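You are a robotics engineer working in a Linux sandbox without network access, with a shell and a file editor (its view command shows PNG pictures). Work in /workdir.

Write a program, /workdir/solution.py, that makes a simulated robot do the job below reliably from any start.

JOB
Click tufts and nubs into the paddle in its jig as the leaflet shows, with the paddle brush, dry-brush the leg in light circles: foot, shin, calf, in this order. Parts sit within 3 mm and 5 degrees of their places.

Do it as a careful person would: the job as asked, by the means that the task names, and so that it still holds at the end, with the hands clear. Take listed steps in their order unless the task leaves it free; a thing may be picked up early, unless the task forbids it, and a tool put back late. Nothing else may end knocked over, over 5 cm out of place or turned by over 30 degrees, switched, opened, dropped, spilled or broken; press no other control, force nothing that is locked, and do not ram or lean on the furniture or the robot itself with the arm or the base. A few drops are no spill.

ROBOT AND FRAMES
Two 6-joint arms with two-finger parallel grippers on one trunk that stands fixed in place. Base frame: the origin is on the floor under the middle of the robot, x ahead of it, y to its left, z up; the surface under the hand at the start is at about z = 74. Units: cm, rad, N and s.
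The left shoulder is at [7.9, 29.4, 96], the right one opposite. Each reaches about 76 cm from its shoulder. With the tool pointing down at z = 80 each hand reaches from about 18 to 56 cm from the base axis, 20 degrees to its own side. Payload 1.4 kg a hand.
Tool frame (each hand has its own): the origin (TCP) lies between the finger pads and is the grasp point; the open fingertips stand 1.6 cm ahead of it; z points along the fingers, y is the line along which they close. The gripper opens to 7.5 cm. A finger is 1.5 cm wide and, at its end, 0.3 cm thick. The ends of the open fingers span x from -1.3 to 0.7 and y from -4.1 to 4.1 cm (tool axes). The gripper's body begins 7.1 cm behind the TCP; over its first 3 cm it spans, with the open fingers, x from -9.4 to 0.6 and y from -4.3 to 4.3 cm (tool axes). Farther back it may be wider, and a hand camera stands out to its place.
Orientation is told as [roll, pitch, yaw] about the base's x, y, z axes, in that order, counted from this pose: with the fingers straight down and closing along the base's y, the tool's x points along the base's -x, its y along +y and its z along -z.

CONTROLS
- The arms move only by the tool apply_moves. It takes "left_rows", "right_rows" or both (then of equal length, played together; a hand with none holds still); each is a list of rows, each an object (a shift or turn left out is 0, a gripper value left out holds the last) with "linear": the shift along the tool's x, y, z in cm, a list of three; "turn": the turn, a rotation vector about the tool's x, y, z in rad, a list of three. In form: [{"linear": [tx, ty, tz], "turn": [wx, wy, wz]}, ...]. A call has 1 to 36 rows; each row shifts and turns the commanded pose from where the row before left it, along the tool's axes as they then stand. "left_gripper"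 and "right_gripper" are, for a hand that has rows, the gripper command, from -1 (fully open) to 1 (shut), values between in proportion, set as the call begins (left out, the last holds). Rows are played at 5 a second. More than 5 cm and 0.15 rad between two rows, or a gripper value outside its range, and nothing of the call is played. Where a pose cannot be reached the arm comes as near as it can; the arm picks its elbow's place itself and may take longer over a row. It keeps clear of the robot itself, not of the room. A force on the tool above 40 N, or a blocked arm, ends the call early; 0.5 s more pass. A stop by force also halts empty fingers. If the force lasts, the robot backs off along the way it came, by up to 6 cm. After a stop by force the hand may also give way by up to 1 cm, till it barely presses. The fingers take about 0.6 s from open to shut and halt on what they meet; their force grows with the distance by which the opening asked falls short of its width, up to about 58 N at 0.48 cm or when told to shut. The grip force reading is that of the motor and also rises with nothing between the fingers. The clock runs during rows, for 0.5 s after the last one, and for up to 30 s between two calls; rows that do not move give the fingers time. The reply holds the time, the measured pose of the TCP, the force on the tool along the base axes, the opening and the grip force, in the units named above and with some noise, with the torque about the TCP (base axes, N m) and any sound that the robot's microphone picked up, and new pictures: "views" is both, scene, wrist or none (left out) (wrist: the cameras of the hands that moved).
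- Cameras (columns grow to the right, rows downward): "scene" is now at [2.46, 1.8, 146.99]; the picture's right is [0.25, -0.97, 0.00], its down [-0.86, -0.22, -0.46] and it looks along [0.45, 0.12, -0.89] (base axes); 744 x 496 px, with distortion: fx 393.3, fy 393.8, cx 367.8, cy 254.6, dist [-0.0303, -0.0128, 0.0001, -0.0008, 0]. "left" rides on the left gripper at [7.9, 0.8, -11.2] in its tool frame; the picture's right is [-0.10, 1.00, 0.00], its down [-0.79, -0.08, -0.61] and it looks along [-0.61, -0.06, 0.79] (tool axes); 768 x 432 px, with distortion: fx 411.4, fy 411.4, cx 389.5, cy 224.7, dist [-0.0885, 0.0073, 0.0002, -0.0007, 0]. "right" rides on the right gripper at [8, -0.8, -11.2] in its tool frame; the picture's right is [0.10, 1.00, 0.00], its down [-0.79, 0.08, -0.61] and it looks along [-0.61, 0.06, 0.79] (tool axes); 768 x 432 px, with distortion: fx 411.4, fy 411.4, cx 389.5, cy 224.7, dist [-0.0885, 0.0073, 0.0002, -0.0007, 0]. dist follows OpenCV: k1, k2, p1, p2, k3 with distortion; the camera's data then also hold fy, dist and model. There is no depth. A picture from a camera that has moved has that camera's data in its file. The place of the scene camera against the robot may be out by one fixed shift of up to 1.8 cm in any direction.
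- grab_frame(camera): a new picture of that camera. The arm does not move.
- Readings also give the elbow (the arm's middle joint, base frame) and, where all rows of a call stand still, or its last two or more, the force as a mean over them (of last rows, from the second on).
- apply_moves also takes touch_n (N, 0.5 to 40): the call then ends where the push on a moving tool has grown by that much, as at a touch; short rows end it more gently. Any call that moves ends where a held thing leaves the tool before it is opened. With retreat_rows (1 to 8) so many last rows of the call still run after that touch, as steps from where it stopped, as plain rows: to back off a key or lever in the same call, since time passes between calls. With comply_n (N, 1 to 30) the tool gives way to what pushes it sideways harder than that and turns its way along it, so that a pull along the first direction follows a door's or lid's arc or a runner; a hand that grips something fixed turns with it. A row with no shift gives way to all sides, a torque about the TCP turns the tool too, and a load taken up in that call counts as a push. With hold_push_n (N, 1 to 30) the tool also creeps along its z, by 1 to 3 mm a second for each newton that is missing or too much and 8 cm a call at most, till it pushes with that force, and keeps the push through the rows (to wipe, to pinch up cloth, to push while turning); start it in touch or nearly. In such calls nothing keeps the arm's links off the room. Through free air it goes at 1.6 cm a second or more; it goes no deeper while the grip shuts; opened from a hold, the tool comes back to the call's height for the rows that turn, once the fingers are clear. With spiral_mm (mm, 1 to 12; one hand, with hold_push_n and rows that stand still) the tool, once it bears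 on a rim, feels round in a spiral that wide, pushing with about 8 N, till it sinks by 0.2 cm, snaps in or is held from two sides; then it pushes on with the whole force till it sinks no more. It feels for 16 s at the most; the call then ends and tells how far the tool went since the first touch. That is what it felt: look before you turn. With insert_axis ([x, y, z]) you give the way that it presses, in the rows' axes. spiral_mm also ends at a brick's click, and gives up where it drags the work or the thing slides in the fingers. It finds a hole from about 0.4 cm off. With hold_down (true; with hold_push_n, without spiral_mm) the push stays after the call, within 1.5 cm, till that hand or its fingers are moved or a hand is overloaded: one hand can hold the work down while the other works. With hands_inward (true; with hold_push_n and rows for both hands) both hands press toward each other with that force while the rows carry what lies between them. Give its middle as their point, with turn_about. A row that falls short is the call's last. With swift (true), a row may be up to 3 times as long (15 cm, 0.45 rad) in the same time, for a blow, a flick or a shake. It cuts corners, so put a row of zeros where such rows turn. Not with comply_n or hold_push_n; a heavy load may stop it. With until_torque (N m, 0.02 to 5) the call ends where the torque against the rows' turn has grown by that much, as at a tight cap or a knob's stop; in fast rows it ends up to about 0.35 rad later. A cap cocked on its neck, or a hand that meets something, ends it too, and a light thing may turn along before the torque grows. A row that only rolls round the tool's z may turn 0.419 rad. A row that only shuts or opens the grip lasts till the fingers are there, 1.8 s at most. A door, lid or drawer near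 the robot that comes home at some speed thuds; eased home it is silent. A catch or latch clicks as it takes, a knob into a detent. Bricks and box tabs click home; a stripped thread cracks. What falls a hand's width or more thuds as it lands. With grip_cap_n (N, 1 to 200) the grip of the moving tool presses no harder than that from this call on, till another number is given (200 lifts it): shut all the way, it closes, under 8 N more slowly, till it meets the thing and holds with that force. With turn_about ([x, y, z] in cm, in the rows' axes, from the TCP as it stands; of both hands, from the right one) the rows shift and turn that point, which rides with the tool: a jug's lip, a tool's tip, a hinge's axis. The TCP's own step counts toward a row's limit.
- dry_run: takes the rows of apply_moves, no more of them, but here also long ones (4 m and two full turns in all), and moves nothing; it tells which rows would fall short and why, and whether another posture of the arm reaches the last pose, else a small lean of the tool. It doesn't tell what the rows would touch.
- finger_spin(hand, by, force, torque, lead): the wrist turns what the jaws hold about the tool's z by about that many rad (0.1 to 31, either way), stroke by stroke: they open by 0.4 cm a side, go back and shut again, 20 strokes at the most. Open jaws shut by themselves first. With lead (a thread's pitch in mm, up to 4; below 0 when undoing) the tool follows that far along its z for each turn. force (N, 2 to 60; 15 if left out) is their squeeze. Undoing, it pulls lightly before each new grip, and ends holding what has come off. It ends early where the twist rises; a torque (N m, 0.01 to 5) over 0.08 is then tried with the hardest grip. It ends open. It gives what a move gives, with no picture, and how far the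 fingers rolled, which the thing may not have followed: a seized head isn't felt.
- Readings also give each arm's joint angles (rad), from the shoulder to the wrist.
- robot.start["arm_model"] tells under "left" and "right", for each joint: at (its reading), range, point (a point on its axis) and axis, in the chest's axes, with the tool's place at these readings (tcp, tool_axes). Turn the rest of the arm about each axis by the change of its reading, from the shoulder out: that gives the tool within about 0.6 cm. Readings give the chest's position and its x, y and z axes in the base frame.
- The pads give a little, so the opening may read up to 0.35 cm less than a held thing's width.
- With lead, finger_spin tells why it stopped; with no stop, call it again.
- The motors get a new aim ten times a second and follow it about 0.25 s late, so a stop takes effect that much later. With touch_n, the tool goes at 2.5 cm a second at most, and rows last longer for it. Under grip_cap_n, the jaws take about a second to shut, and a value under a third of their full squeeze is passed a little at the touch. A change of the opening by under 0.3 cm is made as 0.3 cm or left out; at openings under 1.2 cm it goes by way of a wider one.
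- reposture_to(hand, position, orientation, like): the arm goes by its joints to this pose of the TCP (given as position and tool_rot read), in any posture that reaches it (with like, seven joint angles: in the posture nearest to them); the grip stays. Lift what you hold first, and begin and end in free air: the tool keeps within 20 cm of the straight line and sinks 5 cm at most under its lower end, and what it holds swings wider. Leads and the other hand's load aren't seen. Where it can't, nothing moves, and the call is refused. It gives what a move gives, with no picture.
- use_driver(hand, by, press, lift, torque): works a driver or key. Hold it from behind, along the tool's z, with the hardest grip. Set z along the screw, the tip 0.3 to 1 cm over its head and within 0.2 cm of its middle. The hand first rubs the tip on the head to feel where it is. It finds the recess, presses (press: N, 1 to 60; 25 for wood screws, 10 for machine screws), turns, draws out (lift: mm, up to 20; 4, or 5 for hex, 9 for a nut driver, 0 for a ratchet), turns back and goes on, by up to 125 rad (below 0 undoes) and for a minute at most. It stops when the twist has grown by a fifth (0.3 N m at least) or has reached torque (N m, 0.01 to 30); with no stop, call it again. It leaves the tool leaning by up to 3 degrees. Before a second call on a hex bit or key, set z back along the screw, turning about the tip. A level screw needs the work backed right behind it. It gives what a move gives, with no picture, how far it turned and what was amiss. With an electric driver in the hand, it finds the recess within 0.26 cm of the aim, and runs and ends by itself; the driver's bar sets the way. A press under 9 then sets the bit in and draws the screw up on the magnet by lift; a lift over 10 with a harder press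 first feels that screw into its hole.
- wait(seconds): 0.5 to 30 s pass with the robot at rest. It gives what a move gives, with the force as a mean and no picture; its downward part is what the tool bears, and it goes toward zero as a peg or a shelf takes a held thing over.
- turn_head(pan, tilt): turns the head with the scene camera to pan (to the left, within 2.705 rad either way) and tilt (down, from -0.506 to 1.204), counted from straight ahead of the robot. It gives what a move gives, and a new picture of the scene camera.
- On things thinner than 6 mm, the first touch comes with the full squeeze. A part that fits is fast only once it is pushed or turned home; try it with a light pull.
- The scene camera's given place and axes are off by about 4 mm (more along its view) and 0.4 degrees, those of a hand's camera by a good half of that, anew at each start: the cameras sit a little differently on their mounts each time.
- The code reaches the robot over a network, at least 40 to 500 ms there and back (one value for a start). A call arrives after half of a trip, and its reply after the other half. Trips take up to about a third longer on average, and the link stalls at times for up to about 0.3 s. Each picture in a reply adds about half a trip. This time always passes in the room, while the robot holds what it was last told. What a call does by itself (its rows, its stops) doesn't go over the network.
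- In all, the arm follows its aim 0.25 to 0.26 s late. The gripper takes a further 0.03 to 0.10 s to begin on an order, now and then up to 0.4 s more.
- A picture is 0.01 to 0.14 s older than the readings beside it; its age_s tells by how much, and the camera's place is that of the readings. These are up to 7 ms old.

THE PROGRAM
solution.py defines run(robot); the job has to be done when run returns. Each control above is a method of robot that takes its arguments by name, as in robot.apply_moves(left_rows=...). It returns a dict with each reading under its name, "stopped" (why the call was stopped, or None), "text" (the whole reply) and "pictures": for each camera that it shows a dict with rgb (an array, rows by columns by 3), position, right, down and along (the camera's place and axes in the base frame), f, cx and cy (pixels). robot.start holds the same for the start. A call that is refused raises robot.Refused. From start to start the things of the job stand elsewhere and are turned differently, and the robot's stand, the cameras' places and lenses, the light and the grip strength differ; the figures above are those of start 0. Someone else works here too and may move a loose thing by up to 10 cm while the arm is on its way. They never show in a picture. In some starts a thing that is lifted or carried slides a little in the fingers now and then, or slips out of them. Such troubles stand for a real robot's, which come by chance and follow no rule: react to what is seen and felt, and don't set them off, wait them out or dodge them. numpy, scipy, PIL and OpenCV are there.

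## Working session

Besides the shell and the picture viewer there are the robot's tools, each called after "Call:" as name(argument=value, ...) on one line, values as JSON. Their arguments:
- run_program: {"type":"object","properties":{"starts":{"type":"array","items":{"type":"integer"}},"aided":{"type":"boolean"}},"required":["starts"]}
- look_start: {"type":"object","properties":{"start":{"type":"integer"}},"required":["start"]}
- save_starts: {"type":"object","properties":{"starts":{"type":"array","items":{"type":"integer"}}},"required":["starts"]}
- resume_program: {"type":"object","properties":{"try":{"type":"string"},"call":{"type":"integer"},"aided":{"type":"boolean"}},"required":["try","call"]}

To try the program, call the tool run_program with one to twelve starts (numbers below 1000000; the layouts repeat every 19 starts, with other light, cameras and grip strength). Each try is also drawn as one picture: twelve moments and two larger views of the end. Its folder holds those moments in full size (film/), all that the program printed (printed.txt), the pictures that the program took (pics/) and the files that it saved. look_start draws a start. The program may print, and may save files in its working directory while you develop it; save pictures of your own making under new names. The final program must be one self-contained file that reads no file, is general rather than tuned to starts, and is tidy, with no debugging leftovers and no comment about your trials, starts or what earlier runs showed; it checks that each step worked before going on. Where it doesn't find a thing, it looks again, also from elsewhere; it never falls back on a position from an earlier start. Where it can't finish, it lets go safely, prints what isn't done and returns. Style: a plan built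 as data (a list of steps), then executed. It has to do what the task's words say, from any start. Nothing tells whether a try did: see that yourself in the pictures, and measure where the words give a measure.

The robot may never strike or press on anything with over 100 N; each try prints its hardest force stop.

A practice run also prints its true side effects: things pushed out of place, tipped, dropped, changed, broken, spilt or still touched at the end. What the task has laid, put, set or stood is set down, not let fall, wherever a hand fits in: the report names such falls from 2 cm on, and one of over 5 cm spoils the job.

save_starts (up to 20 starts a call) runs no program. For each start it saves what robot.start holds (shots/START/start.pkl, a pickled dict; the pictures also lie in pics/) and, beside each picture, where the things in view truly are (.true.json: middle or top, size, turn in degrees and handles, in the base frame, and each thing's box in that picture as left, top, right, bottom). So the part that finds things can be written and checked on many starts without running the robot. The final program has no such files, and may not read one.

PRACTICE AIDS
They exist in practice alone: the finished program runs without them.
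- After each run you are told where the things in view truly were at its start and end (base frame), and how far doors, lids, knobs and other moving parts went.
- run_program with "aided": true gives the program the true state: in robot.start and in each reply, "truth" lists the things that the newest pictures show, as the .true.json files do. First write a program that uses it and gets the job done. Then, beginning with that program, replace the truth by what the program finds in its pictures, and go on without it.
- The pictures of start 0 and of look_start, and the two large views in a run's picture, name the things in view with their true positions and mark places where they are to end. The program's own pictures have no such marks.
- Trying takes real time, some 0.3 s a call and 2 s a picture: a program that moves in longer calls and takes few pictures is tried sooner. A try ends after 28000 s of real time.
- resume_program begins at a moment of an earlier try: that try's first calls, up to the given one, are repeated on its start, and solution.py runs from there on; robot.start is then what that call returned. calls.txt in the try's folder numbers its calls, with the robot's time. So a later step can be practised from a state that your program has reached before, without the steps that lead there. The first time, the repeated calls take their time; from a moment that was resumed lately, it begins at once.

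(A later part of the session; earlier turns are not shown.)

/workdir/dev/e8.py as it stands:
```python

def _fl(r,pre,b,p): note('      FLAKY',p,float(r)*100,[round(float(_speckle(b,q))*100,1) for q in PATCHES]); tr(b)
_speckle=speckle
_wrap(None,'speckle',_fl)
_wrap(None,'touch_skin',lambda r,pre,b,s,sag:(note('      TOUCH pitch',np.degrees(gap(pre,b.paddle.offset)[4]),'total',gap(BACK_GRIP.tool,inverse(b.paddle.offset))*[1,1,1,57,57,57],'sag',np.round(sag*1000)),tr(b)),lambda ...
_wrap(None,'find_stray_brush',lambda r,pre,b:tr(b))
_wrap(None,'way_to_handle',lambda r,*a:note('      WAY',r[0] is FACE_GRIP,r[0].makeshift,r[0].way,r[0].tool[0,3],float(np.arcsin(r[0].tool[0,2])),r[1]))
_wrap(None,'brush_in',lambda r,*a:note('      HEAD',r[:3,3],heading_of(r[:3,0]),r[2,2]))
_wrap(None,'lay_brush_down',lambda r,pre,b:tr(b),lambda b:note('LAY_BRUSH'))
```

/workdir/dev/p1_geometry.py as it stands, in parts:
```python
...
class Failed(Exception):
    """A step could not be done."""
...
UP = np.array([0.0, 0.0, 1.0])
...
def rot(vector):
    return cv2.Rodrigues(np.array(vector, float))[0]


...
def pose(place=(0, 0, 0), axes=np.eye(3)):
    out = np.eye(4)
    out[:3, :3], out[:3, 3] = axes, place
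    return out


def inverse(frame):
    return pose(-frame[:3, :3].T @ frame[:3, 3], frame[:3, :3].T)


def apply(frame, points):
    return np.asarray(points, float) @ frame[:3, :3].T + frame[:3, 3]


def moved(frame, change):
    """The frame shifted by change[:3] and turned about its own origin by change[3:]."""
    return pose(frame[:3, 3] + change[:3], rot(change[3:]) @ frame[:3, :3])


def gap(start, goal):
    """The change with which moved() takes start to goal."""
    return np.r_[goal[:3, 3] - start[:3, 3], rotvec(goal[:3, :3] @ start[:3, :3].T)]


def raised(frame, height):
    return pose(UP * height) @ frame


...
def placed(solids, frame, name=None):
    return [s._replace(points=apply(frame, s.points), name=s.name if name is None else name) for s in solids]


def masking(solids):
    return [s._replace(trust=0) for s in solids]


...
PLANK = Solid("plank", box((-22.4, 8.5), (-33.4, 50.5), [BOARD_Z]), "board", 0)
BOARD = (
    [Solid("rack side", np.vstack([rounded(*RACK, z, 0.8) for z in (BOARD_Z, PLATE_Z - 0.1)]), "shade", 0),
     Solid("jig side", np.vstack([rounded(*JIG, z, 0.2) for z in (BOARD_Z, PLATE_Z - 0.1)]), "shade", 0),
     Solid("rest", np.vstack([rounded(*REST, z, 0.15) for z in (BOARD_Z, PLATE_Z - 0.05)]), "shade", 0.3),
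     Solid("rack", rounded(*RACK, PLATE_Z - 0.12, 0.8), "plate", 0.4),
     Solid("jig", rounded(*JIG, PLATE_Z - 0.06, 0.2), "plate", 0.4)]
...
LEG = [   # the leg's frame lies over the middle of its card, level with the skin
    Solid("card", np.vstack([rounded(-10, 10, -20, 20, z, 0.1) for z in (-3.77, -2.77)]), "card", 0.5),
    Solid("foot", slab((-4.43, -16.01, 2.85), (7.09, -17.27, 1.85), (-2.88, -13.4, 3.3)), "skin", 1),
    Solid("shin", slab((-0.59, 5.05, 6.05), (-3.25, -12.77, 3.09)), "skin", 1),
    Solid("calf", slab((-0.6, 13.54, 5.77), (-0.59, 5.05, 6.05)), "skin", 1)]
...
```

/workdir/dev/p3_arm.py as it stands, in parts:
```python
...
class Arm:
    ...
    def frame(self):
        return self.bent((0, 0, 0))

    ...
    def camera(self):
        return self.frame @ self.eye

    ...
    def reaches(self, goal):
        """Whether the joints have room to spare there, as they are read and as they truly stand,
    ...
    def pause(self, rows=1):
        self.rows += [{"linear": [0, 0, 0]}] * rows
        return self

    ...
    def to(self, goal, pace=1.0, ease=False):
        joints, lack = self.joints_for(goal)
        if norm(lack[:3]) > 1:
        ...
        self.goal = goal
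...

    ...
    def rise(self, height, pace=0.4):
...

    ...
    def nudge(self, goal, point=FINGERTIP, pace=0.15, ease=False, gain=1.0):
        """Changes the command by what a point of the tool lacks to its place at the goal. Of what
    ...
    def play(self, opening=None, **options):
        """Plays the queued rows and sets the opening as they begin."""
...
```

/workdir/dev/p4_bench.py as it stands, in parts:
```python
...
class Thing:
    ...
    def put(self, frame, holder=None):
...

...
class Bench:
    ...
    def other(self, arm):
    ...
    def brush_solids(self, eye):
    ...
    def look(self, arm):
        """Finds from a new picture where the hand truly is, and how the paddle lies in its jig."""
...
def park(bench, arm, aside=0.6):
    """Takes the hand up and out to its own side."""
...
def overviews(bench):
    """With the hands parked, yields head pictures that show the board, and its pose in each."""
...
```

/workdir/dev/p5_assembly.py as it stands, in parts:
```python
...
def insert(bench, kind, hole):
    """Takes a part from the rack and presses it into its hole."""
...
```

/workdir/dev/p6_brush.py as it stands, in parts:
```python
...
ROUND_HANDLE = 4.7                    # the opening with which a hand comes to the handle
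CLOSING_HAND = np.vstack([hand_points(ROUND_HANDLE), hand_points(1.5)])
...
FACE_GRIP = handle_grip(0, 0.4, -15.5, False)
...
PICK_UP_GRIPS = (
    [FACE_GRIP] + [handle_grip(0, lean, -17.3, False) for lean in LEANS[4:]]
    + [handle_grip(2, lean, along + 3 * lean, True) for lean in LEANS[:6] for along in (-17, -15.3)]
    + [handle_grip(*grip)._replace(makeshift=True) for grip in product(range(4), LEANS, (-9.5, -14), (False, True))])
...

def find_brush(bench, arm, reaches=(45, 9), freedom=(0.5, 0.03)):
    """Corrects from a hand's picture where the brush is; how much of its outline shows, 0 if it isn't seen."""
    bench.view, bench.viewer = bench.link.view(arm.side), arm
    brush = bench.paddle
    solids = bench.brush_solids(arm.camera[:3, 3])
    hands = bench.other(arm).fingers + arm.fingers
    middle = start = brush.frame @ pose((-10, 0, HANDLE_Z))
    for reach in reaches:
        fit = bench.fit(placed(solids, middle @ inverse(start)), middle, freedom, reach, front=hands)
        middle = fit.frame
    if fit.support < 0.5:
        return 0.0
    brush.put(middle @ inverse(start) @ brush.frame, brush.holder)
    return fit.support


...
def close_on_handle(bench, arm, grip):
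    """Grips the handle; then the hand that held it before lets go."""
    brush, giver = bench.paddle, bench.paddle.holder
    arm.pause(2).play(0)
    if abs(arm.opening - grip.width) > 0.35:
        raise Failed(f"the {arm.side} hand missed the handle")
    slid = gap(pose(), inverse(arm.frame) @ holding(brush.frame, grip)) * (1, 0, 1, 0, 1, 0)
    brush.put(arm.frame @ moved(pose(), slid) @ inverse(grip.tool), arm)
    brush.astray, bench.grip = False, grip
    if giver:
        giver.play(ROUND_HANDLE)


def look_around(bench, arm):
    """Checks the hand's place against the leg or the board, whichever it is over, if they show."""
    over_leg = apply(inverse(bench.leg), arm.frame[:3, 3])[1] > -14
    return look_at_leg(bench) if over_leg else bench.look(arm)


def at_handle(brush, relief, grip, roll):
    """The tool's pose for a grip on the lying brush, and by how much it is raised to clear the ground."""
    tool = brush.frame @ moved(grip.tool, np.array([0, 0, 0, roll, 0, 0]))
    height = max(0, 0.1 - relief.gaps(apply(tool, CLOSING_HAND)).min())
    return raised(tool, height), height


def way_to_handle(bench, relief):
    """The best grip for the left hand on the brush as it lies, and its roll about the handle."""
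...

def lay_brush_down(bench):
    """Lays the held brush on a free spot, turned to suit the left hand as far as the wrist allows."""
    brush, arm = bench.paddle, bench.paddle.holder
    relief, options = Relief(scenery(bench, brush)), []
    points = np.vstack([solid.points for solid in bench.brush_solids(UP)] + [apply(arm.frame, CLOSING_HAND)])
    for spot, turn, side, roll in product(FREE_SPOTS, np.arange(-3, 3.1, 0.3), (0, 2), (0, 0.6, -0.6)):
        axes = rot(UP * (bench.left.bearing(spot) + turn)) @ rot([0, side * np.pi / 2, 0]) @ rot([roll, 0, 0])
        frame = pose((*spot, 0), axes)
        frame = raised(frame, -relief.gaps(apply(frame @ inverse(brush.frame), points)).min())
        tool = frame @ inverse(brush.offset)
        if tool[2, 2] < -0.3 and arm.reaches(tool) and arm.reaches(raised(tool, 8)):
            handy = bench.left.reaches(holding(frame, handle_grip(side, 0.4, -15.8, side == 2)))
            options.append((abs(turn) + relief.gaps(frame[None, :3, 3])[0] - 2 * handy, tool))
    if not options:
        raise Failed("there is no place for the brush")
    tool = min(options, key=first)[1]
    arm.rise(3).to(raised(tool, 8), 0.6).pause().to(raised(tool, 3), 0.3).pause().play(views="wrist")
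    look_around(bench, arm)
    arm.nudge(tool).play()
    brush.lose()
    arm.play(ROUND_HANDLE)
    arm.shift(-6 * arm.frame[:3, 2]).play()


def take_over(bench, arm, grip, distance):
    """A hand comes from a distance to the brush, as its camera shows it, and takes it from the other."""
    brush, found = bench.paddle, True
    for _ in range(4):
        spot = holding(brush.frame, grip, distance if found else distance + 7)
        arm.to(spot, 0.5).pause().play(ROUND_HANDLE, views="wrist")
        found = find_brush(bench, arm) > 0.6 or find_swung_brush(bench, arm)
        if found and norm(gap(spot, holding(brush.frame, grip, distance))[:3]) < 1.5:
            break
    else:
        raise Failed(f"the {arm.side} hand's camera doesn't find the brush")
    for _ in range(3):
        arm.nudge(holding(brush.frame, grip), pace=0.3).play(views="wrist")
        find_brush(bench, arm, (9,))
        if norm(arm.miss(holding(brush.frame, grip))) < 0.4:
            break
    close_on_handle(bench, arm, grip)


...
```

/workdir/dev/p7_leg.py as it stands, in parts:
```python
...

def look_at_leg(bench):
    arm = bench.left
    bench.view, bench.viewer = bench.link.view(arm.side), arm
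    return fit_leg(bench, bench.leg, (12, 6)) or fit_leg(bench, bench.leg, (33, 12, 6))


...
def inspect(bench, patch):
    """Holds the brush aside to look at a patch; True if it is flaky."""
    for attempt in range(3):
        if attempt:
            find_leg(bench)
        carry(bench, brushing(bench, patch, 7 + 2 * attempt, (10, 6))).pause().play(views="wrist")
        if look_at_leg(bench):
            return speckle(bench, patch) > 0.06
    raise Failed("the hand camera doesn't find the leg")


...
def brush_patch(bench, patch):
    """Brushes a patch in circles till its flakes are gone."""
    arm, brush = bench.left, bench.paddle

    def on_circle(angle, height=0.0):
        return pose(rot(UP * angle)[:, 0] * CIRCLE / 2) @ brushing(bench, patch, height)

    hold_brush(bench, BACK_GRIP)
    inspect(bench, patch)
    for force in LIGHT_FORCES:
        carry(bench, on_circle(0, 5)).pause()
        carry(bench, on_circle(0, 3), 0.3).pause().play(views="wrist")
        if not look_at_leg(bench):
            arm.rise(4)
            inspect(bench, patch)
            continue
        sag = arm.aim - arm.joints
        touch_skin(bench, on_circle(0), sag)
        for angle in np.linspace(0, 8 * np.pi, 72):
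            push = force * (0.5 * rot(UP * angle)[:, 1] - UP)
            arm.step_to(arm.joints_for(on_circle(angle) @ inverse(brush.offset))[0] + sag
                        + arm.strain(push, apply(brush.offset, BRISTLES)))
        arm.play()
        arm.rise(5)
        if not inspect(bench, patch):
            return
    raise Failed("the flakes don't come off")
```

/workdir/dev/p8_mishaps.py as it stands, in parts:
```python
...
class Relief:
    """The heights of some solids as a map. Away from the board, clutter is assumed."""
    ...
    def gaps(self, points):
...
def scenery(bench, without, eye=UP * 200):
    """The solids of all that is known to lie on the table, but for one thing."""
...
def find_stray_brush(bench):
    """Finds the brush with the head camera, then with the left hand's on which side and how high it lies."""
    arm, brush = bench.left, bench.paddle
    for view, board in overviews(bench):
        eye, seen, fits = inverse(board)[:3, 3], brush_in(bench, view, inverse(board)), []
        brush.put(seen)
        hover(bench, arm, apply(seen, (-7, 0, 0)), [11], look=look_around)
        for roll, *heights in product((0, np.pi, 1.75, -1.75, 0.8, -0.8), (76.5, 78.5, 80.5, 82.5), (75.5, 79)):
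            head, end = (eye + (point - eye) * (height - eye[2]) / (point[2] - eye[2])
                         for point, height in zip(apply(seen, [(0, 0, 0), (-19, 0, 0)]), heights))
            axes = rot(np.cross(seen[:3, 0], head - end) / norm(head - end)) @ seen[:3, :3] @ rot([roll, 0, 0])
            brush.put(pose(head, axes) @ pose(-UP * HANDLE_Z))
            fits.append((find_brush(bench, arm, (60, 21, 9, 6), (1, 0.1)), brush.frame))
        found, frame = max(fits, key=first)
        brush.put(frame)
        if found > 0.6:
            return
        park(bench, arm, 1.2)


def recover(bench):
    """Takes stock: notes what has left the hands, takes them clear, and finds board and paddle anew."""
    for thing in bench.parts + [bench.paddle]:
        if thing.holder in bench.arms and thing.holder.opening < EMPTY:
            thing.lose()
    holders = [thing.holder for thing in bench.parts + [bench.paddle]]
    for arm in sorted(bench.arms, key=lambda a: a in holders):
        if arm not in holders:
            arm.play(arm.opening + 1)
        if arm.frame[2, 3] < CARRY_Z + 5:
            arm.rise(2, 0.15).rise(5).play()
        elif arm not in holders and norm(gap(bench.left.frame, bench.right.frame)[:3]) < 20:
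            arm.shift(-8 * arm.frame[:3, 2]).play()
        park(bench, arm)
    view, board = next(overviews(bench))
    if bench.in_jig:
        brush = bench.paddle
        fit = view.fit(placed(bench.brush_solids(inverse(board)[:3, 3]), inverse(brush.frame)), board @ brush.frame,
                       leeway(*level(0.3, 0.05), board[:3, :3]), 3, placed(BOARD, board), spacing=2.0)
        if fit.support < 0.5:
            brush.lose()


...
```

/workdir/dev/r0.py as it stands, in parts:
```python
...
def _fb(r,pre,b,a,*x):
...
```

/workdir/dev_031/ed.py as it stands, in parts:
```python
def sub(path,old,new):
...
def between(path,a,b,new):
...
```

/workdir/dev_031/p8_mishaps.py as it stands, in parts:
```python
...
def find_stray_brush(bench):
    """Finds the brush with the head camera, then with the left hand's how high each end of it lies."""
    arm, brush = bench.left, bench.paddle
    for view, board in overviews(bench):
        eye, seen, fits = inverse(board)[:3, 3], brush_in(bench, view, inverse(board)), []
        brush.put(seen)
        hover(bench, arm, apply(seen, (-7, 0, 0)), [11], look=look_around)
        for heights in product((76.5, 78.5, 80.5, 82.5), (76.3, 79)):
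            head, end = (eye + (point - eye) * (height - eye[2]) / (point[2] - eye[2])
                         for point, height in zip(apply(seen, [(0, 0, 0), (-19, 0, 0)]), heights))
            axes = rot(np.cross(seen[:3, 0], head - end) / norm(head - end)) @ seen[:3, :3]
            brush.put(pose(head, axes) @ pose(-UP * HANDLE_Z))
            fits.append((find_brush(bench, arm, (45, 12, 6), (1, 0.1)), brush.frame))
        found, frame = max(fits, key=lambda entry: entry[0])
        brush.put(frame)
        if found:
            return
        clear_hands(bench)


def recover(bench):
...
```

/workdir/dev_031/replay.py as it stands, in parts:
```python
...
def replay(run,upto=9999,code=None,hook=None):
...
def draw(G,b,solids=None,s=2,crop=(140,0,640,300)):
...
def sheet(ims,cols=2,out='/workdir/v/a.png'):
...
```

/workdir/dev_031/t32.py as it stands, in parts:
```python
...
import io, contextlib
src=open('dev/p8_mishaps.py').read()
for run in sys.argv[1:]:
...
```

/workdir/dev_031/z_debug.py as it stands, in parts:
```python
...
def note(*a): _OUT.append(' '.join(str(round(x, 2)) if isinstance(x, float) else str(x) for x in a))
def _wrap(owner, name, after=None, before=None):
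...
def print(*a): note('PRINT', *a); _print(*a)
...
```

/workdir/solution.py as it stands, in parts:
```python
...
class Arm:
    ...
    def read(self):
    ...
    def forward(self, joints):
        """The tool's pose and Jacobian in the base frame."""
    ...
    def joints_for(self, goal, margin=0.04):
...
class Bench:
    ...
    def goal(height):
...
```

View /workdir/v/a.png

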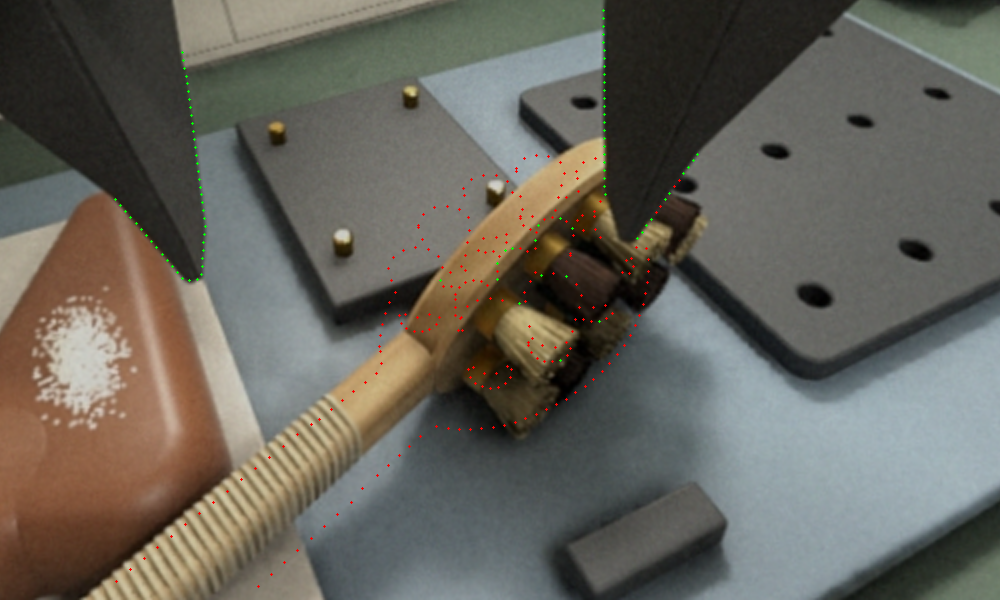

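```bash
cd /workdir; cat > dev/an49.py <<'E'
import sys; sys.path.insert(0,'dev')
from replay import *
np.set_printoptions(precision=2,suppress=True)
ims=[]
G,b=replay('033_start208',226)
globals().update({k:v for k,v in G.items() if not k.startswith('__') and k not in('run','replay','load')})
f=pose((-9.9,-1.0,79.5),rot(UP*-1.25)@rot([0,-0.09,0])@rot([1.75,0,0]))
for beh in ([],[PLANK]+placed(LEG,b.leg)+BOARD):
    b.paddle.put(f)
    for r in (21,9,6):
        fit=b.fit(b.brush_solids(b.left.camera[:3,3]),b.paddle.frame,(1,0.1),r,behind=beh,front=b.left.fingers)
        b.paddle.put(fit.frame)
    print(fit.frame[:3])
    print(fit.support,fit.samples,{(k if isinstance(k,str) else k.kind+str(id(k)%97)):round(float(v),2) for k,v in fit.by_name.items()})
    ims.append(draw(G,b,masking(beh)+b.brush_solids(b.left.camera[:3,3])+b.left.fingers,1.5,(100,0,600,300)))
sheet(ims,2)
E
python3 dev/an49.py 2>&1 | tail -8
```

```text
[[0.32 -0.18 -0.93 -11.25]
 [-0.94 0.04 -0.33 -1.41]
 [0.10 0.98 -0.16 79.27]]
0.44222415291051254 216 {'nub54': 0.0, 'dark91': 0.3, 'pale61': 0.83, 'pale52': 0.5, 'dark73': 0.86, 'paddle': 0.93, 'dark22': 0.62, 'dark61': 0.71, 'nub71': 0.43, 'pale92': 0.35, 'cord': 0.0, 'handle': 1.0, 'pale66': 0.29}
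[[0.33 -0.18 -0.93 -11.21]
 [-0.94 0.04 -0.34 -1.41]
 [0.10 0.98 -0.15 79.22]]
0.482547993019197 215 {'nub54': 0.0, 'dark91': 0.27, 'pale61': 0.67, 'pale52': 0.6, 'dark73': 0.5, 'paddle': 0.9, 'dark22': 0.75, 'dark61': 0.71, 'nub71': 0.5, 'pale92': 0.48, 'cord': 0.56, 'handle': 0.54, 'pale66': 0.29}
```

View /workdir/v/a.png

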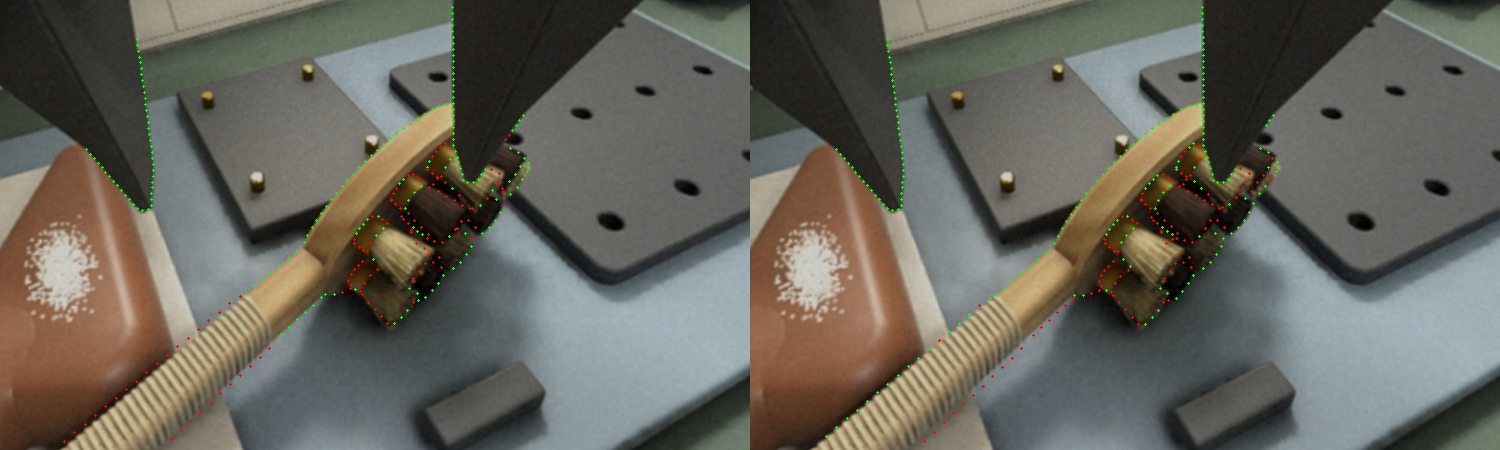

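```bash
cd /workdir; cp -r dev dev_033; cat dev/ed.py; cat dev/p5_assembly.py; cat dev/z_debug.py dev/r0.py
```

```text
def sub(path,old,new):
    t=open('/workdir/dev/'+path).read(); assert t.count(old)==1,(t.count(old),old[:60]); open('/workdir/dev/'+path,'w').write(t.replace(old,new))
def between(path,a,b,new):
    t=open('/workdir/dev/'+path).read(); assert t.count(a)==1,(t.count(a),a); i=t.index(a); j=t.index(b,i+len(a)) if b else len(t); open('/workdir/dev/'+path,'w').write(t[:i]+new+t[j:])
# ---------------------------------------------------------------- clicking the parts in

CARRY_Z = 83.3    # a carried part's foot clears the fitted tufts at this height
TOUCH = 10        # a push that the joints' friction doesn't explain


def grip_on(kind, heading, tilt, depth=1.0, beyond=0.0):
    """The tool's pose in the frame of an upright part, with the fingertips so deep below its top
    and so far beyond its axis."""
    axes = tool_axes(heading, tilt)
    return pose(UP * (HEIGHT[kind] - depth) - axes @ (FINGERTIP + (beyond, 0, 0)), axes)


def least_tilt(arm, place, aside=0.0):
    """The hand leans outward the more, the farther it has to reach."""
    for tilt in np.arange(0.28, 0.8, 0.03):
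        goal = pose(place) @ grip_on("pale", arm.bearing(place) + aside, tilt)
        if arm.reaches(raised(goal, 3)):
            return tilt
    return 9.0


def finger_room(points, parts):
    """The least gap between some points of the fingers and some upright parts."""
    room = 9.0
    for part in parts:
        local = apply(inverse(part.frame), points)
        beside, above = norm(local[:, :2], axis=1) - WIDTH[part.kind] / 2, local[:, 2] - HEIGHT[part.kind]
        room = min(room, np.maximum(beside, above).min())
    return room


def seat(bench, hole):
    """The pose of a part that is home in a hole."""
    return bench.paddle.frame @ pose((*HOLES[hole], -PEG))


def choose_part(bench, kind, hole):
    """The part, arm and tilt for a hole, such that the hands need lean little for the whole kind."""
    parts = [p for p in bench.parts if p.kind == kind and p.holder is None]
    holes = [h for k, h in LEAFLET if k == kind and h not in bench.filled]
    at_parts, at_holes = (np.array([[least_tilt(arm, frame[:3, 3]) for arm in bench.arms] for frame in frames])
                          for frames in ([p.frame for p in parts], [seat(bench, h) for h in holes]))
    tilts = np.maximum(at_holes[:, None], at_parts)
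    costs = tilts + [0.06 * (arm is not (bench.viewer or bench.left)) for arm in bench.arms]
    row = holes.index(hole)
    column = dict(zip(*linear_sum_assignment(costs.min(2) ** 6)))[row]
    side = costs[row, column].argmin()
    if tilts[row, column, side] > 1:
        raise Failed("the part is out of reach")
    return parts[column], bench.arms[side], tilts[row, column, side]


def way_in(bench, arm, kind, hole, tilt):
    """The heading and the grip that leave the fingers most room between the fitted parts."""
    home = pose(seat(bench, hole)[:3, 3])
    near = [part for part in bench.filled.values() if norm(part.frame[:3, 3] - home[:3, 3]) < 3.5]
    fingers = hand_points(WIDTH[kind] + 0.2)
    fingers = fingers[fingers[:, 2] > -1.4]
    options = []
    for aside in np.arange(-1.25, 1.26, 0.125):
        heading = arm.bearing(home[:3, 3]) + aside
        if aside == 0 or arm.reaches(raised(home @ grip_on(kind, heading, tilt), 2)):
            for depth, beyond in product((1.0, 1.2) if kind == "nub" else (0.8, 1.0), (-0.35, -0.15, 0.1, 0.3)):
                room = finger_room(apply(home @ grip_on(kind, heading, tilt, depth, beyond), fingers), near)
                merit = min(3 * room, room + 0.4, 0.9) + 0.3 * depth - 0.15 * abs(aside) - 0.2 * abs(beyond - 0.1)
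                options.append((merit, heading, (tilt, depth, beyond)))
    return max(options)[1:]


def must_look(bench, arm):
    """Looks, if need be again from higher up and, where the hand is free, from farther back."""
    if not bench.look(arm):
        back = 5 * arm.frame[:3, 0] * (1, 1, 0) * (arm.frame[2, 3] > CARRY_Z + 1)
        arm.rise(2).shift(back).pause().play(views="wrist")
        if not bench.look(arm):
            raise Failed("the hand camera doesn't find the board")


def hover(bench, arm, place, heights, aside=0.0, look=must_look):
    """Looks at a place from some heights. The camera looks ahead, so the hand stays short of it."""
    park(bench, bench.other(arm))
    heading, room = arm.bearing(place) + aside, norm(place[:2] - arm.shoulder[:2]) - 24
    for height in heights:
        spot = (*place[:2], PLATE_Z) + rot(UP * heading) @ (-min(height, room), 0, height)
        goal = pose(spot) @ grip_on("pale", heading, min(least_tilt(arm, spot, aside), 0.8))
        arm.to(goal, 0.8).pause().play(WIDE, views="wrist")
        look(bench, arm)


def survey(bench, side):
    """Looks at the rack from above, to learn how far an arm's readings are off."""
    hover(bench, getattr(bench, side), (0, -15 if side == "left" else -20), (11, 8))


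def pick(bench, arm, part, goal, width, wander=0.06):
    """Grips a part with the tool at a goal and queues its lifting. Between the closing
    fingers the part may wander by about so much."""
    above = raised(goal, CARRY_Z - part.frame[2, 3])
    look = must_look if goal[0, 3] < JIG[1] else Bench.look     # beyond the jig, little of the board shows
    if bench.viewer is not arm or part.astray:
        park(bench, bench.other(arm))
        arm.to(raised(above, 1), 0.8).pause().play(views="wrist")
        bench.look(arm)
    arm.to(above, 0.8).to(raised(goal, 2.3), 0.3, ease=True).pause().play(width + 1.6, views="wrist")
    look(bench, arm)
    fit = bench.fit_part(part, level(2 * wander, 0), 6)
    if fit.support < 0.3:
        raise Failed("the part is not where it was")
    goal = pose(gap(part.frame, fit.frame)[:3]) @ goal
    part.put(fit.frame)
    for attempt in range(4):
        arm.nudge(goal, ease=True, gain=0.55 if attempt else 0.9).play(views="wrist")
        look(bench, arm)
        if norm(arm.miss(goal) @ goal[:3, :3] * (1, 0.7, 0.8)) < 0.16 + 0.04 * attempt:
            break
        if arm.push > 1.5 * TOUCH:
            raise Failed("something is in the fingers' way")
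    arm.pause(2).play(0, views="wrist")
    look(bench, arm)
    if abs(arm.opening + 0.2 - width) > 0.4:
        raise Failed("the fingers missed the part")
    resting = bench.fit_part(part, (np.array([wander, wander, 0.01]), wander / 2), 50 * wander)
    lifted = bench.fit_part(part, (np.array([0.02, 0.02, 0.3]), 0.02), 12)
    part.put((lifted if lifted.support > resting.support + 0.15 else resting).frame, arm)
    arm.rise(1, 0.12).rise(CARRY_Z - part.frame[2, 3] - 0.5).pause()


def fit_held(bench, part):
    """Fits a held part to its own hand's picture, which tells nothing along the line of sight."""
    arm = part.holder
    lever = part.frame[:3, 3] - apply(arm.frame, FINGERTIP - (0, 0, 0.5))
    sight = part.frame[:3, 3] - arm.camera[:3, 3]
    across = arm.frame[:3, 1]
    upward = np.cross(sight, across) / norm(sight)
    axes = np.array([upward, across, np.cross(upward, across)]).T
    return bench.fit_part(part, (np.array([0.1, 0.05, 0.005]), np.array([0.02, 0.005, 0.02]), axes, lever), 9)


def still_held(bench, part):
    """Looks whether the part sits in the fingers as it did."""
    if part.holder.opening < EMPTY:
        raise Failed("the part slipped out")
    must_look(bench, part.holder)
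    fit = fit_held(bench, part)
    steady = fit.support > 0.28 and norm(gap(part.frame, fit.frame)[:3]) < 0.15
    if steady and fit.support > (0.35 if part.kind == "nub" else 0.5):
        part.put(fit.frame, part.holder)
    return steady


def along_pads(shift, turn, tool):
    """Shifts and turns, as for leeway(), of something that slides between a tool's fingers."""
    return np.array([shift, 0, shift]), np.array([0, turn, 0]), tool[:3, :3]


def view_from_side(bench, part):
    """Holds a part before the other hand's camera, to see how it has slid or swung in the fingers."""
    arm, other = part.holder, bench.other(part.holder)
    place = apply(arm.base, (arm.pivots[0] + other.pivots[0]) / 2 + (36, 0, -2))
    arm.to(pose(place, tool_axes(arm.bearing(place), 0.3)), 0.8).play()
    other.to(pose(place, tool_axes(other.bearing(place), 0.6)) @ pose((9, 0, -12))).pause().play(WIDE, views="wrist")
    bench.view, bench.viewer = bench.link.view(other.side), other
    tool, eye = arm.frame, other.camera[:3, 3]
    flank = finger_flank(np.sign(apply(inverse(tool), eye)[1]) * arm.opening / 2)
    for reach in (36, 6):
        hand = bench.fit(placed(flank, tool), tool, along_pads(0.5, 0.003, tool), reach, front=other.fingers, spacing=2.0)
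        tool = hand.frame
    head, fits = pose(UP * (HEIGHT[part.kind] - 0.5)), []
    for swing in np.arange(-1.2, 1.3, 0.2):
        guess = tool @ moved(part.offset @ head, np.array([0, 0, 0, 0, swing, 0]))
        fits.append(bench.fit(far_first(placed(PART[part.kind], guess @ inverse(head)), eye), guess,
                              along_pads(0.2, 0.1, tool), 9, front=placed(flank[:1], tool), spacing=1.5))
    best = max(fits, key=lambda fit: fit.support * fit.samples ** 0.3)
    park(bench, other)
    if min(hand.support, best.support) < 0.45:
        raise Failed("the part is not to be seen from the side")
    part.offset = inverse(tool) @ best.frame @ inverse(head)
    bench.view, bench.viewer = bench.link.view(arm.side), arm
    part.put(fit_held(bench, part).frame, arm)


def feel_in(bench, arm, home, peg):
    """Wiggles a peg that has caught on the edge of its hole; how far it ends above and beside its seat."""
    for force in (2, 3, 0):
        must_look(bench, arm)
        lack = arm.miss(home(), peg)
        above, beside = -lack[2], norm(lack[:2])
        if not force or above < 0.35 or beside > 0.25 or arm.push < TOUCH / 3:
            return above, beside
        arm.wiggle(force).play(views="wrist")


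def try_peg(bench, part, home, wary):
    """Lines the peg up over its hole and lowers it; True if it has gone in. It isn't pushed where
    it meets the rim, nor, when wary, where the part seems to have moved in the fingers."""
    arm, peg = part.holder, apply(part.offset, UP * PEG / 2)
    above = raised(home(), CARRY_Z - (home() @ part.offset)[2, 3])
    arm.to(above, 0.8).pause().to(raised(home(), 3.4), 0.25, ease=True).pause().play(views="wrist")
    for attempt in range(6):
        if (not still_held(bench, part) and wary) or arm.push > TOUCH:
            return False
        if attempt == 5 or attempt and norm(arm.miss(home(), peg)[:2]) < 0.07 + 0.02 * attempt:
            break
        arm.nudge(raised(home(), 1.2), peg, ease=True, gain=0.55 if attempt else 0.9).play(views="wrist")
    for height, gain in ((0.3, 0.55), (-0.25, 1.0)):
        arm.nudge(raised(home(), height), peg, 0.07, gain=gain).play(views="wrist")
        above, beside = feel_in(bench, arm, home, peg)
        if above > 0.45 and (height < 0 or beside > 0.2 or arm.push > TOUCH / 2):
            return False
    return True


def lower_peg(bench, part, home):
    """Guides the held part's peg into a hole; home() is the tool's pose once it is in."""
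    arm, gripped, clicks = part.holder, part.offset, bench.link.clicks
    for attempt in range(4):
        if try_peg(bench, part, home, wary=not attempt):
            return
        arm.queue(arm.read, 0.15).pause().play()
        if bench.link.clicks > clicks:          # a jammed peg may snap in as the push is eased
            return
        arm.rise(2, 0.15).rise(4)
        view_from_side(bench, part)
        room = finger_room(apply(home(), hand_points(arm.opening)), bench.filled.values())
        slid, swung = norm(gap(gripped, part.offset)[:3]), angle_between(gripped[:3, 2], part.offset[:3, 2])
        if slid > 0.2 and (swung > 0.2 or room < 0.1 or not arm.reaches(raised(home(), 2))):
            raise Failed("the part sits askew in the fingers")
        if slid < 0.2:
            part.offset = moved(gripped, gap(gripped, part.offset) * np.repeat([0.5, 0.2], 3))
    raise Failed("the peg doesn't find its hole")


def over_hole(bench, part, hole, heading):
    """The tool pose that holds the part upright in its seat."""
    axis = part.offset[:3, 2]
    axes = tool_axes(heading, np.arctan2(-axis[0], -axis[2]))
    axes = rot(np.cross(axes @ axis, UP)) @ axes
    return pose(seat(bench, hole)[:3, 3] - axes @ part.offset[:3, 3], axes)


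def press_down(bench, arm, clicks):
    """Presses, harder and with a wiggle if need be, till so many parts have clicked; then eases off."""
    at_rest = arm.read
    for force, wiggle in ((14, 0), (5, 3), (4, 4)):
        if bench.link.clicks < clicks:
            arm.press(-UP * np.clip(30 - arm.push, 0, force), 0.08)
            (arm.wiggle(wiggle) if wiggle else arm.pause()).play()
    arm.queue(at_rest, 0.3).play()


def insert(bench, kind, hole):
    """Takes a part from the rack and presses it into its hole."""
    part, arm, tilt = choose_part(bench, kind, hole)
    heading, grip = way_in(bench, arm, kind, hole, tilt)
    place = part.frame[:3, 3]

    def home():
        return over_hole(bench, part, hole, heading)

    try:
        pick(bench, arm, part, pose(place) @ grip_on(kind, arm.bearing(place), *grip), WIDTH[kind])
        lower_peg(bench, part, home)
        press_down(bench, arm, len(bench.filled) + 1)
    except Failed:
        if bench.link.clicks <= len(bench.filled):
            part.astray = True
            raise
    if arm.miss(home())[2] < -0.3:              # the paddle has come up with the part
        arm.rise(arm.miss(home())[2], 0.1).pause().play()
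    note_fitted(bench, part, hole)
    arm.play(WIDTH[kind] + 0.3)
    arm.rise(1.5, 0.15).rise(4).play()


def note_fitted(bench, part, hole):
    part.put(seat(bench, hole), bench.paddle)
    bench.filled[hole] = part


def press_home(bench, hole):
    """Presses on top of a part that stands in its hole, with the corner of the shut fingers."""
    part, corner = bench.filled[hole], FINGERTIP + (0.55, 0, 0)
    place = part.frame[:3, 3]
    arm = min(bench.arms, key=lambda a: least_tilt(a, place))
    axes = tool_axes(arm.bearing(place), least_tilt(arm, place))

    def goal(height):
        return pose(apply(part.frame, UP * (HEIGHT[part.kind] + height)) - axes @ corner, axes)

    hover(bench, arm, place, [6])
    clicks, there = bench.link.clicks, bench.fit_part(part, (0.1, 0.02), 3).support > 0.47
    if there:
        arm.to(goal(2), 0.4, ease=True).pause().play(0, views="wrist")
        for height, gain in ((0.8, 0.9), (0.7, 0.55), (-0.6, 0.55)):
            must_look(bench, arm)
            arm.nudge(goal(height), corner, 0.1, height > 0, gain).play(views="wrist")
        must_look(bench, arm)
        there = arm.miss(goal(0), corner)[2] < 0.35 or bench.link.clicks > clicks
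        if there:
            press_down(bench, arm, clicks + 1)
        arm.rise(1.5, 0.15).rise(3).play()
    if not there:
        bench.filled.pop(hole).lose()
        raise Failed(f"no part stands in the {hole} hole")


def click_in(bench, kind, hole):
    """Clicks a part into a hole, and any that has come out of an earlier one."""
    if not bench.in_jig:
        put_back(bench)
    for kind, hole in LEAFLET[:LEAFLET.index((kind, hole)) + 1]:
        for part in [p for p in bench.parts if p.astray and hole not in bench.filled]:
            stand_up(bench, part)
            if part.kind == kind and norm(gap(part.frame, seat(bench, hole))[:3]) < 0.5:
                note_fitted(bench, part, hole)
        if hole not in bench.filled:
            insert(bench, kind, hole)
    newest = list(bench.filled)[-1]
    suspects = sorted((h for h, part in bench.filled.items() if HEIGHT[part.kind] == HEIGHT[kind]),
                      key=lambda h: norm(np.subtract(HOLES[h], HOLES[newest])))
    for hole in suspects[:1] + suspects[:4]:
        if bench.link.clicks < len(bench.filled):
            press_home(bench, hole)
    if bench.link.clicks < len(bench.filled):
        raise Failed("a part doesn't click home")


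# ======== DEV ONLY
import pickle, traceback, time, io, sys
np.set_printoptions(precision=2, suppress=True, linewidth=200, formatter={'float': lambda x: '%.2f' % x})
_LOG = []; _OUT = []; _B = []
def note(*a): _OUT.append(' '.join(str(round(x, 2)) if isinstance(x, float) else str(x) for x in a))
def _wrap(owner, name, after=None, before=None):
    d = globals() if owner is None else None
    if d is not None and name not in d: return
    f = d[name] if d is not None else getattr(owner, name)
    def g(*a, **k):
        pre = before(*a, **k) if before else None
        r = f(*a, **k)
        if after: after(r, pre, *a, **k)
        return r
    if d is not None: d[name] = g
    else: setattr(owner, name, g)
def _strip(r):
    return {**r, 'pictures': {c: {k: v for k, v in p.items() if k != 'rgb'} for c, p in r['pictures'].items()}}
_N = [0]
def _call(r, pre, link, control, **k):
    _LOG.append((control, k, _strip(r))); _N[0] += len(r['pictures'])
    sides = [s for s in ('left', 'right') if s + '_rows' in k]
    extra = [l for l in r['text'].split('\n') if not l.startswith(('left_', 'right_', 'chest', 'head', 'clock', 'left joints', 'right joints')) and l not in ('done', 'taken', 'moved')]
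    note('  #%d p%d t%.1f' % (len(_LOG) - 1, _N[0], r['clock']), control if not sides else '', *['%s%d open %.2f F%s' % (s[0].upper(), len(k[s + '_rows']), r[s + '_opening'], r[s + '_ft_force']) for s in sides], ' | '.join(extra)[:300])
_wrap(Link, '__call__', _call)
_wrap(Arm, 'correct', before=lambda a, seen: note('      fix', apply(seen, FINGERTIP) - apply(a.frame, FINGERTIP), np.degrees(gap(a.frame, seen)[3:]), 'tip', apply(seen, FINGERTIP), 'sup', _S[0]))
_S = [0]
def _fit(r, pre, *a, **k): _S[0] = r.support
_wrap(View, 'fit', _fit)
_wrap(Arm, 'miss', lambda r, pre, a, *x: 'miss' in _OUT[-1] or sys._getframe(2).f_code.co_name == 'nudge' and 0 or note('      miss', r))
_wrap(Bench, 'look', lambda r, pre, b, a: r or note('      LOOK FAILED', _S[0]))
_wrap(Bench, '__init__', lambda r, pre, b, robot: _B.append(b))
_wrap(Bench, 'fit_part', lambda r, pre, b, p, *x: sys._getframe(2).f_code.co_name in ('find_part', 'guesses_for') or note('      part', p.kind, r.support, gap(p.frame, r.frame) * [1, 1, 1, 57, 57, 57], 'paddle', gap(IN_JIG, b.paddle.frame)[[0, 1, 5]] * [1, 1, 57]))
_wrap(None, 'pick', before=lambda b, a, p, g, *x: note('PICK', a.side, p.kind, p.frame[:3, 3], np.array([heading_of(-g[:3, 0]) - a.bearing(g[:3, 3]), -np.arcsin(g[2, 0]), *x])))
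_wrap(None, 'lower_peg', before=lambda b, p, home: note('INSERT', 78.2 if (home() @ p.offset)[2, 3] > 77.2 else 76.6, home()[:3, 3], np.array([heading_of(-home()[:3, 0]) - p.holder.bearing(home()[:3, 3]), -np.arcsin(home()[2, 0])])))
for _n in ('press_home', 'stow', 'lay_down', 'recover', 'let_go', 'find_part', 'find_stray_brush', 'take_brush', 'take_over'): _wrap(None, _n, before=lambda *a, n=_n: note(n.upper()))
_wrap(None, 'view_from_side', lambda r, pre, b, p: note('      SIDE', gap(pre, p.offset) * [1, 1, 1, 57, 57, 57]), lambda b, p: note('SIDE_VIEW') or p.offset)
_wrap(Bench, 'fit', lambda r, *a, **k: sys._getframe(2).f_code.co_name == 'view_from_side' and _OUT.append(_OUT.pop() + ' %.2f' % r.support))
_wrap(None, 'sightings', lambda r, *a: note('      SIGHT', *r))
_wrap(None, 'find_part', lambda r, pre, b, p: note('      FOUND', apply(p.frame, UP * HEIGHT[p.kind] / 2), p.frame[:3, 2]))
_print = print
def print(*a): note('PRINT', *a); _print(*a)
def _step(title, f):
    def g(b, *a):
        note('==', title); return f(b, *a)
    return g
_run = run
def run(robot):
    global PLAN
    PLAN = [(t, _step(t, f), a) for t, f, a in PLAN]
    _LOG.append(('start', {}, _strip(robot.start))); _N[0] = 2
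    try: _run(robot)
    except Exception:
        note(traceback.format_exc()); print(traceback.format_exc()[-600:])
    finally:
        if type(robot).__name__ != 'Replay':
            pickle.dump(_LOG, open('log.pkl', 'wb')); open('notes.txt', 'w').write('\n'.join(_OUT) + '\n')

def tr(b):
    T=b.link.reply.get('truth',[])
    for t in T:
        if t['name']=='paddle brush':
            F=inverse(b.left.base)@b.paddle.frame; d=np.subtract(t['centre'],t['handles'][0])
            note('      TRUTH',t['centre'],t['tilt'],t['foot_top_z'],'dir',d/norm(d),'mine',apply(b.paddle.frame,(-7.0,0,-.8)),round(float(np.degrees(angle_between(F[:3,2],UP))),1),F[:3,0]); break
def assume(b):
    b.parts=[Thing(k,pose()) for k,h in LEAFLET]
    for p,(k,h) in zip(b.parts,LEAFLET): p.put(seat(b,h),b.paddle); b.filled[h]=p
def _fb(r,pre,b,a,*x):
    if sys._getframe(2).f_code.co_name in ('find_stray_brush','find_swung_brush'): _OUT.append(_OUT.pop()+' %.2f'%_S[0]); return
    note('      BRUSH',bool(r),_S[0],gap(pose((-10,0,0)),inverse(pre)@b.paddle.frame@pose((-10,0,0)))*[1,1,1,57,57,57]); tr(b)
_wrap(None,'find_brush',_fb,lambda b,*x:b.paddle.frame)
_wrap(None,'close_on_handle',lambda r,pre,b,a,g:note('      GRIP',gap(g.tool,inverse(b.paddle.offset))*[1,1,1,57,57,57]),lambda b,*x:tr(b))
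```

```bash
cd /workdir; python3 - <<'E'
import sys; sys.path.insert(0,'dev')
from ed import *
P='p6_brush.py'
sub(P,'def find_brush(bench, arm, reaches=(45, 9), freedom=(0.5, 0.03)):','def find_brush(bench, arm, reaches=(45, 9), freedom=(0.5, 0.03), least=0.5):')
sub(P,'    if fit.support < 0.5:\n        return 0.0','    if fit.support < least:\n        return 0.0')
sub(P,'find_brush(bench, arm) > 0.6 or','find_brush(bench, arm, least=0.6) or')
sub(P,'if abs(arm.opening - grip.width) > 0.35:','if not -0.35 < arm.opening - grip.width < 0.45:')
sub(P,'look_at_leg(bench) if over_leg','look_at_leg(bench, arm) if over_leg')
between(P,'def at_handle(','def lay_brush_down(','''def way_to_handle(bench):
    """The arm and grip for the brush as it lies, and the tool's pose in the brush's frame: that of
    the grip, rolled about the handle and raised as far as the ground asks for."""
    brush, options = bench.paddle, []
    relief = Relief(scenery(bench, brush) + [s for s in bench.brush_solids(UP) if s.name not in ("handle", "cord")])
    for grip, roll in product(PICK_UP_GRIPS, (0, 0.2, -0.2, 0.4, -0.4)):
        if brush.frame[2, :3] @ grip.way > 0.5:
            tool = brush.frame @ moved(grip.tool, np.array([0, 0, 0, roll, 0, 0]))
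            height = max(0, 0.1 - relief.gaps(apply(tool, CLOSING_HAND)).min())
            drawback = 0.7 * (grip is not FACE_GRIP) + 3 * grip.makeshift - 0.3 * grip.tool[0, 2]
            if height < 1.8:
                options.append((1.3 * height ** 2 + 4 * abs(roll) + drawback, grip, raised(tool, height)))
    for arm, (_, grip, tool) in product(bench.arms, sorted(options, key=first)):
        if arm.reaches(tool) and arm.reaches(raised(tool, 5)):
            return arm, grip if arm is bench.left else grip._replace(makeshift=True), inverse(brush.frame) @ tool
    raise Failed("the brush lies so that no hand can take it")


def take_brush(bench):
    """Takes the brush up from where it lies, as deep between the fingers as there is room."""
    brush, astray = bench.paddle, bench.paddle.astray
    if astray:
        find_stray_brush(bench)
    arm, grip, tool = way_to_handle(bench)
    park(bench, bench.other(arm))
    for height, pace in ((8, 0.8), (3, 0.4)):
        arm.to(raised(brush.frame @ tool, height), pace).pause().play(ROUND_HANDLE, views="wrist")
        (find_brush if astray else must_look)(bench, arm)
    arm.nudge(brush.frame @ tool).play()
    close_on_handle(bench, arm, grip)
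    arm.rise(2, 0.15).rise(3).pause().play(views="wrist")
    if not astray:
        bench.look(arm)
    find_brush(bench, arm, (12, 6))


''')
P='p7_leg.py'
sub(P,'def look_at_leg(bench):\n    arm = bench.left\n','def look_at_leg(bench, arm):\n')
sub(P,'        if look_at_leg(bench):','        if look_at_leg(bench, bench.left):')
sub(P,'if not look_at_leg(bench):','if not look_at_leg(bench, arm):')
P='p8_mishaps.py'
sub(P,'''    for view, board in overviews(bench):
        eye, seen, fits''','''    for (aside, least), (view, board) in zip(((0, 0.6), (-0.7, 0.6), (0.7, 0.55), (0, 0.4)), overviews(bench)):
        eye, seen, fits''')
sub(P,'[11], look=look_around)','[11], aside, look_around)')
sub(P,'(60, 21, 9, 6), (1, 0.1)), brush.frame))','(60, 21, 9, 6), (1, 0.1), least), brush.frame))')
sub(P,'''        if found > 0.6:
            return
        park(bench, arm, 1.2)
''','''        if found:
            return
        park(bench, arm, 1.2)
    raise Failed("the brush is not to be seen")
''')
sub('r0.py','def _fb(r,pre,b,a,*x):','def _fb(r,pre,b,a,*x,**k):')
sub('r0.py',"_wrap(None,'find_brush',_fb,lambda b,*x:b.paddle.frame)","_wrap(None,'find_brush',_fb,lambda b,*x,**k:b.paddle.frame)")
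sub('e8.py',"note('      WAY',r[0] is FACE_GRIP,r[0].makeshift,r[0].way,r[0].tool[0,3],float(np.arcsin(r[0].tool[0,2])),r[1])","note('      WAY',r[0].side,r[1] is FACE_GRIP,r[1].makeshift,r[1].way,r[1].tool[0,3],float(np.arcsin(r[1].tool[0,2])),gap(r[1].tool,r[2]))")
E
grep -n "look_at_leg\|at_handle" dev/p*.py; cat dev/e9.py; cat dev/build.sh; cat dev/smoke.py; grep -h "WAY" runs/033*/notes.txt | head -3
```

```text
dev/p6_brush.py:90:    return look_at_leg(bench, arm) if over_leg else bench.look(arm)
dev/p7_leg.py:22:def look_at_leg(bench, arm):
dev/p7_leg.py:60:        if look_at_leg(bench, bench.left):
dev/p7_leg.py:91:        if not look_at_leg(bench, arm):

PLAN=PLAN[:1]+[("assume",assume,())]+PLAN[1:4]+PLAN[17:]
#!/bin/bash
# build.sh [extra dev files...]  -> solution.py ; "final" for no debug tail
cd /workdir
cat dev/p[0-9]_*.py > solution.py
if [ "$1" != final ]; then cat dev/z_debug.py "$@" >> solution.py; fi
python3 -c "exec(open('solution.py').read())" && wc -l solution.py
mkdir -p old; cp solution.py old/sol_$(date +%H%M%S).py
"""smoke.py RUN:upto ... : replays old logs through the current solution.py"""
import sys; sys.path.insert(0,'/workdir/dev')
from replay import *
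for a in sys.argv[1:]:
    r,u=a.split(':'); t=time.time(); G,b=replay(r,int(u),'/workdir/solution.py')
    print(r,round(time.time()-t),[l.strip()[:70] for l in G['_OUT'] if not l.startswith('  ') or 'FOUND' in l][-7:])
      WAY True False [0.00 0.00 1.00] -15.5 0.4 0
      WAY False True [0.00 0.00 1.00] -9.5 -0.4 0.4
      WAY False True [0.00 0.00 1.00] -9.5 -0.4 0.4
```

```bash
cd /workdir; dev/build.sh dev/r0.py dev/e8.py; python3 dev/k.py 033_start202 150 400 | grep "FIND_STRAY\|PRINT" | cut -c1-120 | head -5; cat > dev/an48.py <<'E'
import sys; sys.path.insert(0,'dev')
from replay import *
from multiprocessing import Pool
def go(a):
    run,c=a
    G,b=replay(run,c)
    N={}; exec(open('solution.py').read(),N)
    try:
        arm,grip,tool=N['way_to_handle'](b); out=N['_OUT'][-1]
        if grip.makeshift:
            # fake: hold and plan lay-down
            arm.joints=arm.aim=arm.joints_for(b.paddle.frame@tool)[0]; arm.command=arm.forward(arm.aim)[0]; arm.rows=[]
            b.paddle.put(b.paddle.frame,arm)
            try: N['lay_brush_down'](b)
            except Stop: out+=' lay at %s %s'%((arm.goal@b.paddle.offset)[:3,3],(arm.goal@b.paddle.offset)[:3,0])
    except Exception as e: out=repr(e)
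    return run,c,out
with Pool(2) as p:
    for r in p.imap(go,[('033_start205',192),('033_start207',203),('033_start200',213),('033_start217',241)]+[(a.split(':')[0],int(a.split(':')[1])) for a in sys.argv[1:]]): print(*r)
E
python3 dev/k.py 033_start202 150 400 -v| grep -A2 "FIND_STRAY" | cut -c1-80 | head -8
```

```text
1970 solution.py
186 FIND_STRAY_BRUSH HEAD [-10.50 1.50 78.20] -1.57 1.0 TRUTH [35.3, 23.4, 79.4] 15 [75.0, 83.8] dir [.09 -.97 -.24] min
215 FIND_STRAY_BRUSH HEAD [9.50 -18.00 78.20] 1.48 1.0 LOOK FAILED .85 .87 .88 .86 .88 .25 .88 .22 .17 .39 .31 .34 .38 .
217 PRINT  the brush lies so that the hand can't take it. RECOVER
221 FIND_STRAY_BRUSH HEAD [9.50 -18.00 78.20] 1.48 1.0 LOOK FAILED .87 .87 .87 .87 .87 .87 .87 .22 .20 .46 .35 .33 .36 .
223 PRINT  the brush lies so that the hand can't take it. RECOVER
186 FIND_STRAY_BRUSH
#187 turn_head HEAD [-10.50 1.50 78.20] -1.57 1.0
#188 L9 o7.49 F[.6, -1.1, 1.6] fix[.01 -.11 -.20] tip [-18.75 10.02 89.68] sup .
--
215 FIND_STRAY_BRUSH
#216 turn_head HEAD [9.50 -18.00 78.20] 1.48 1.0
#217 L15 o7.49 F[-6.9, 4.9, -1.7] LOOK FAILED .85 .87 .88 .86 .88 .25 .88 .22 .1
--
```

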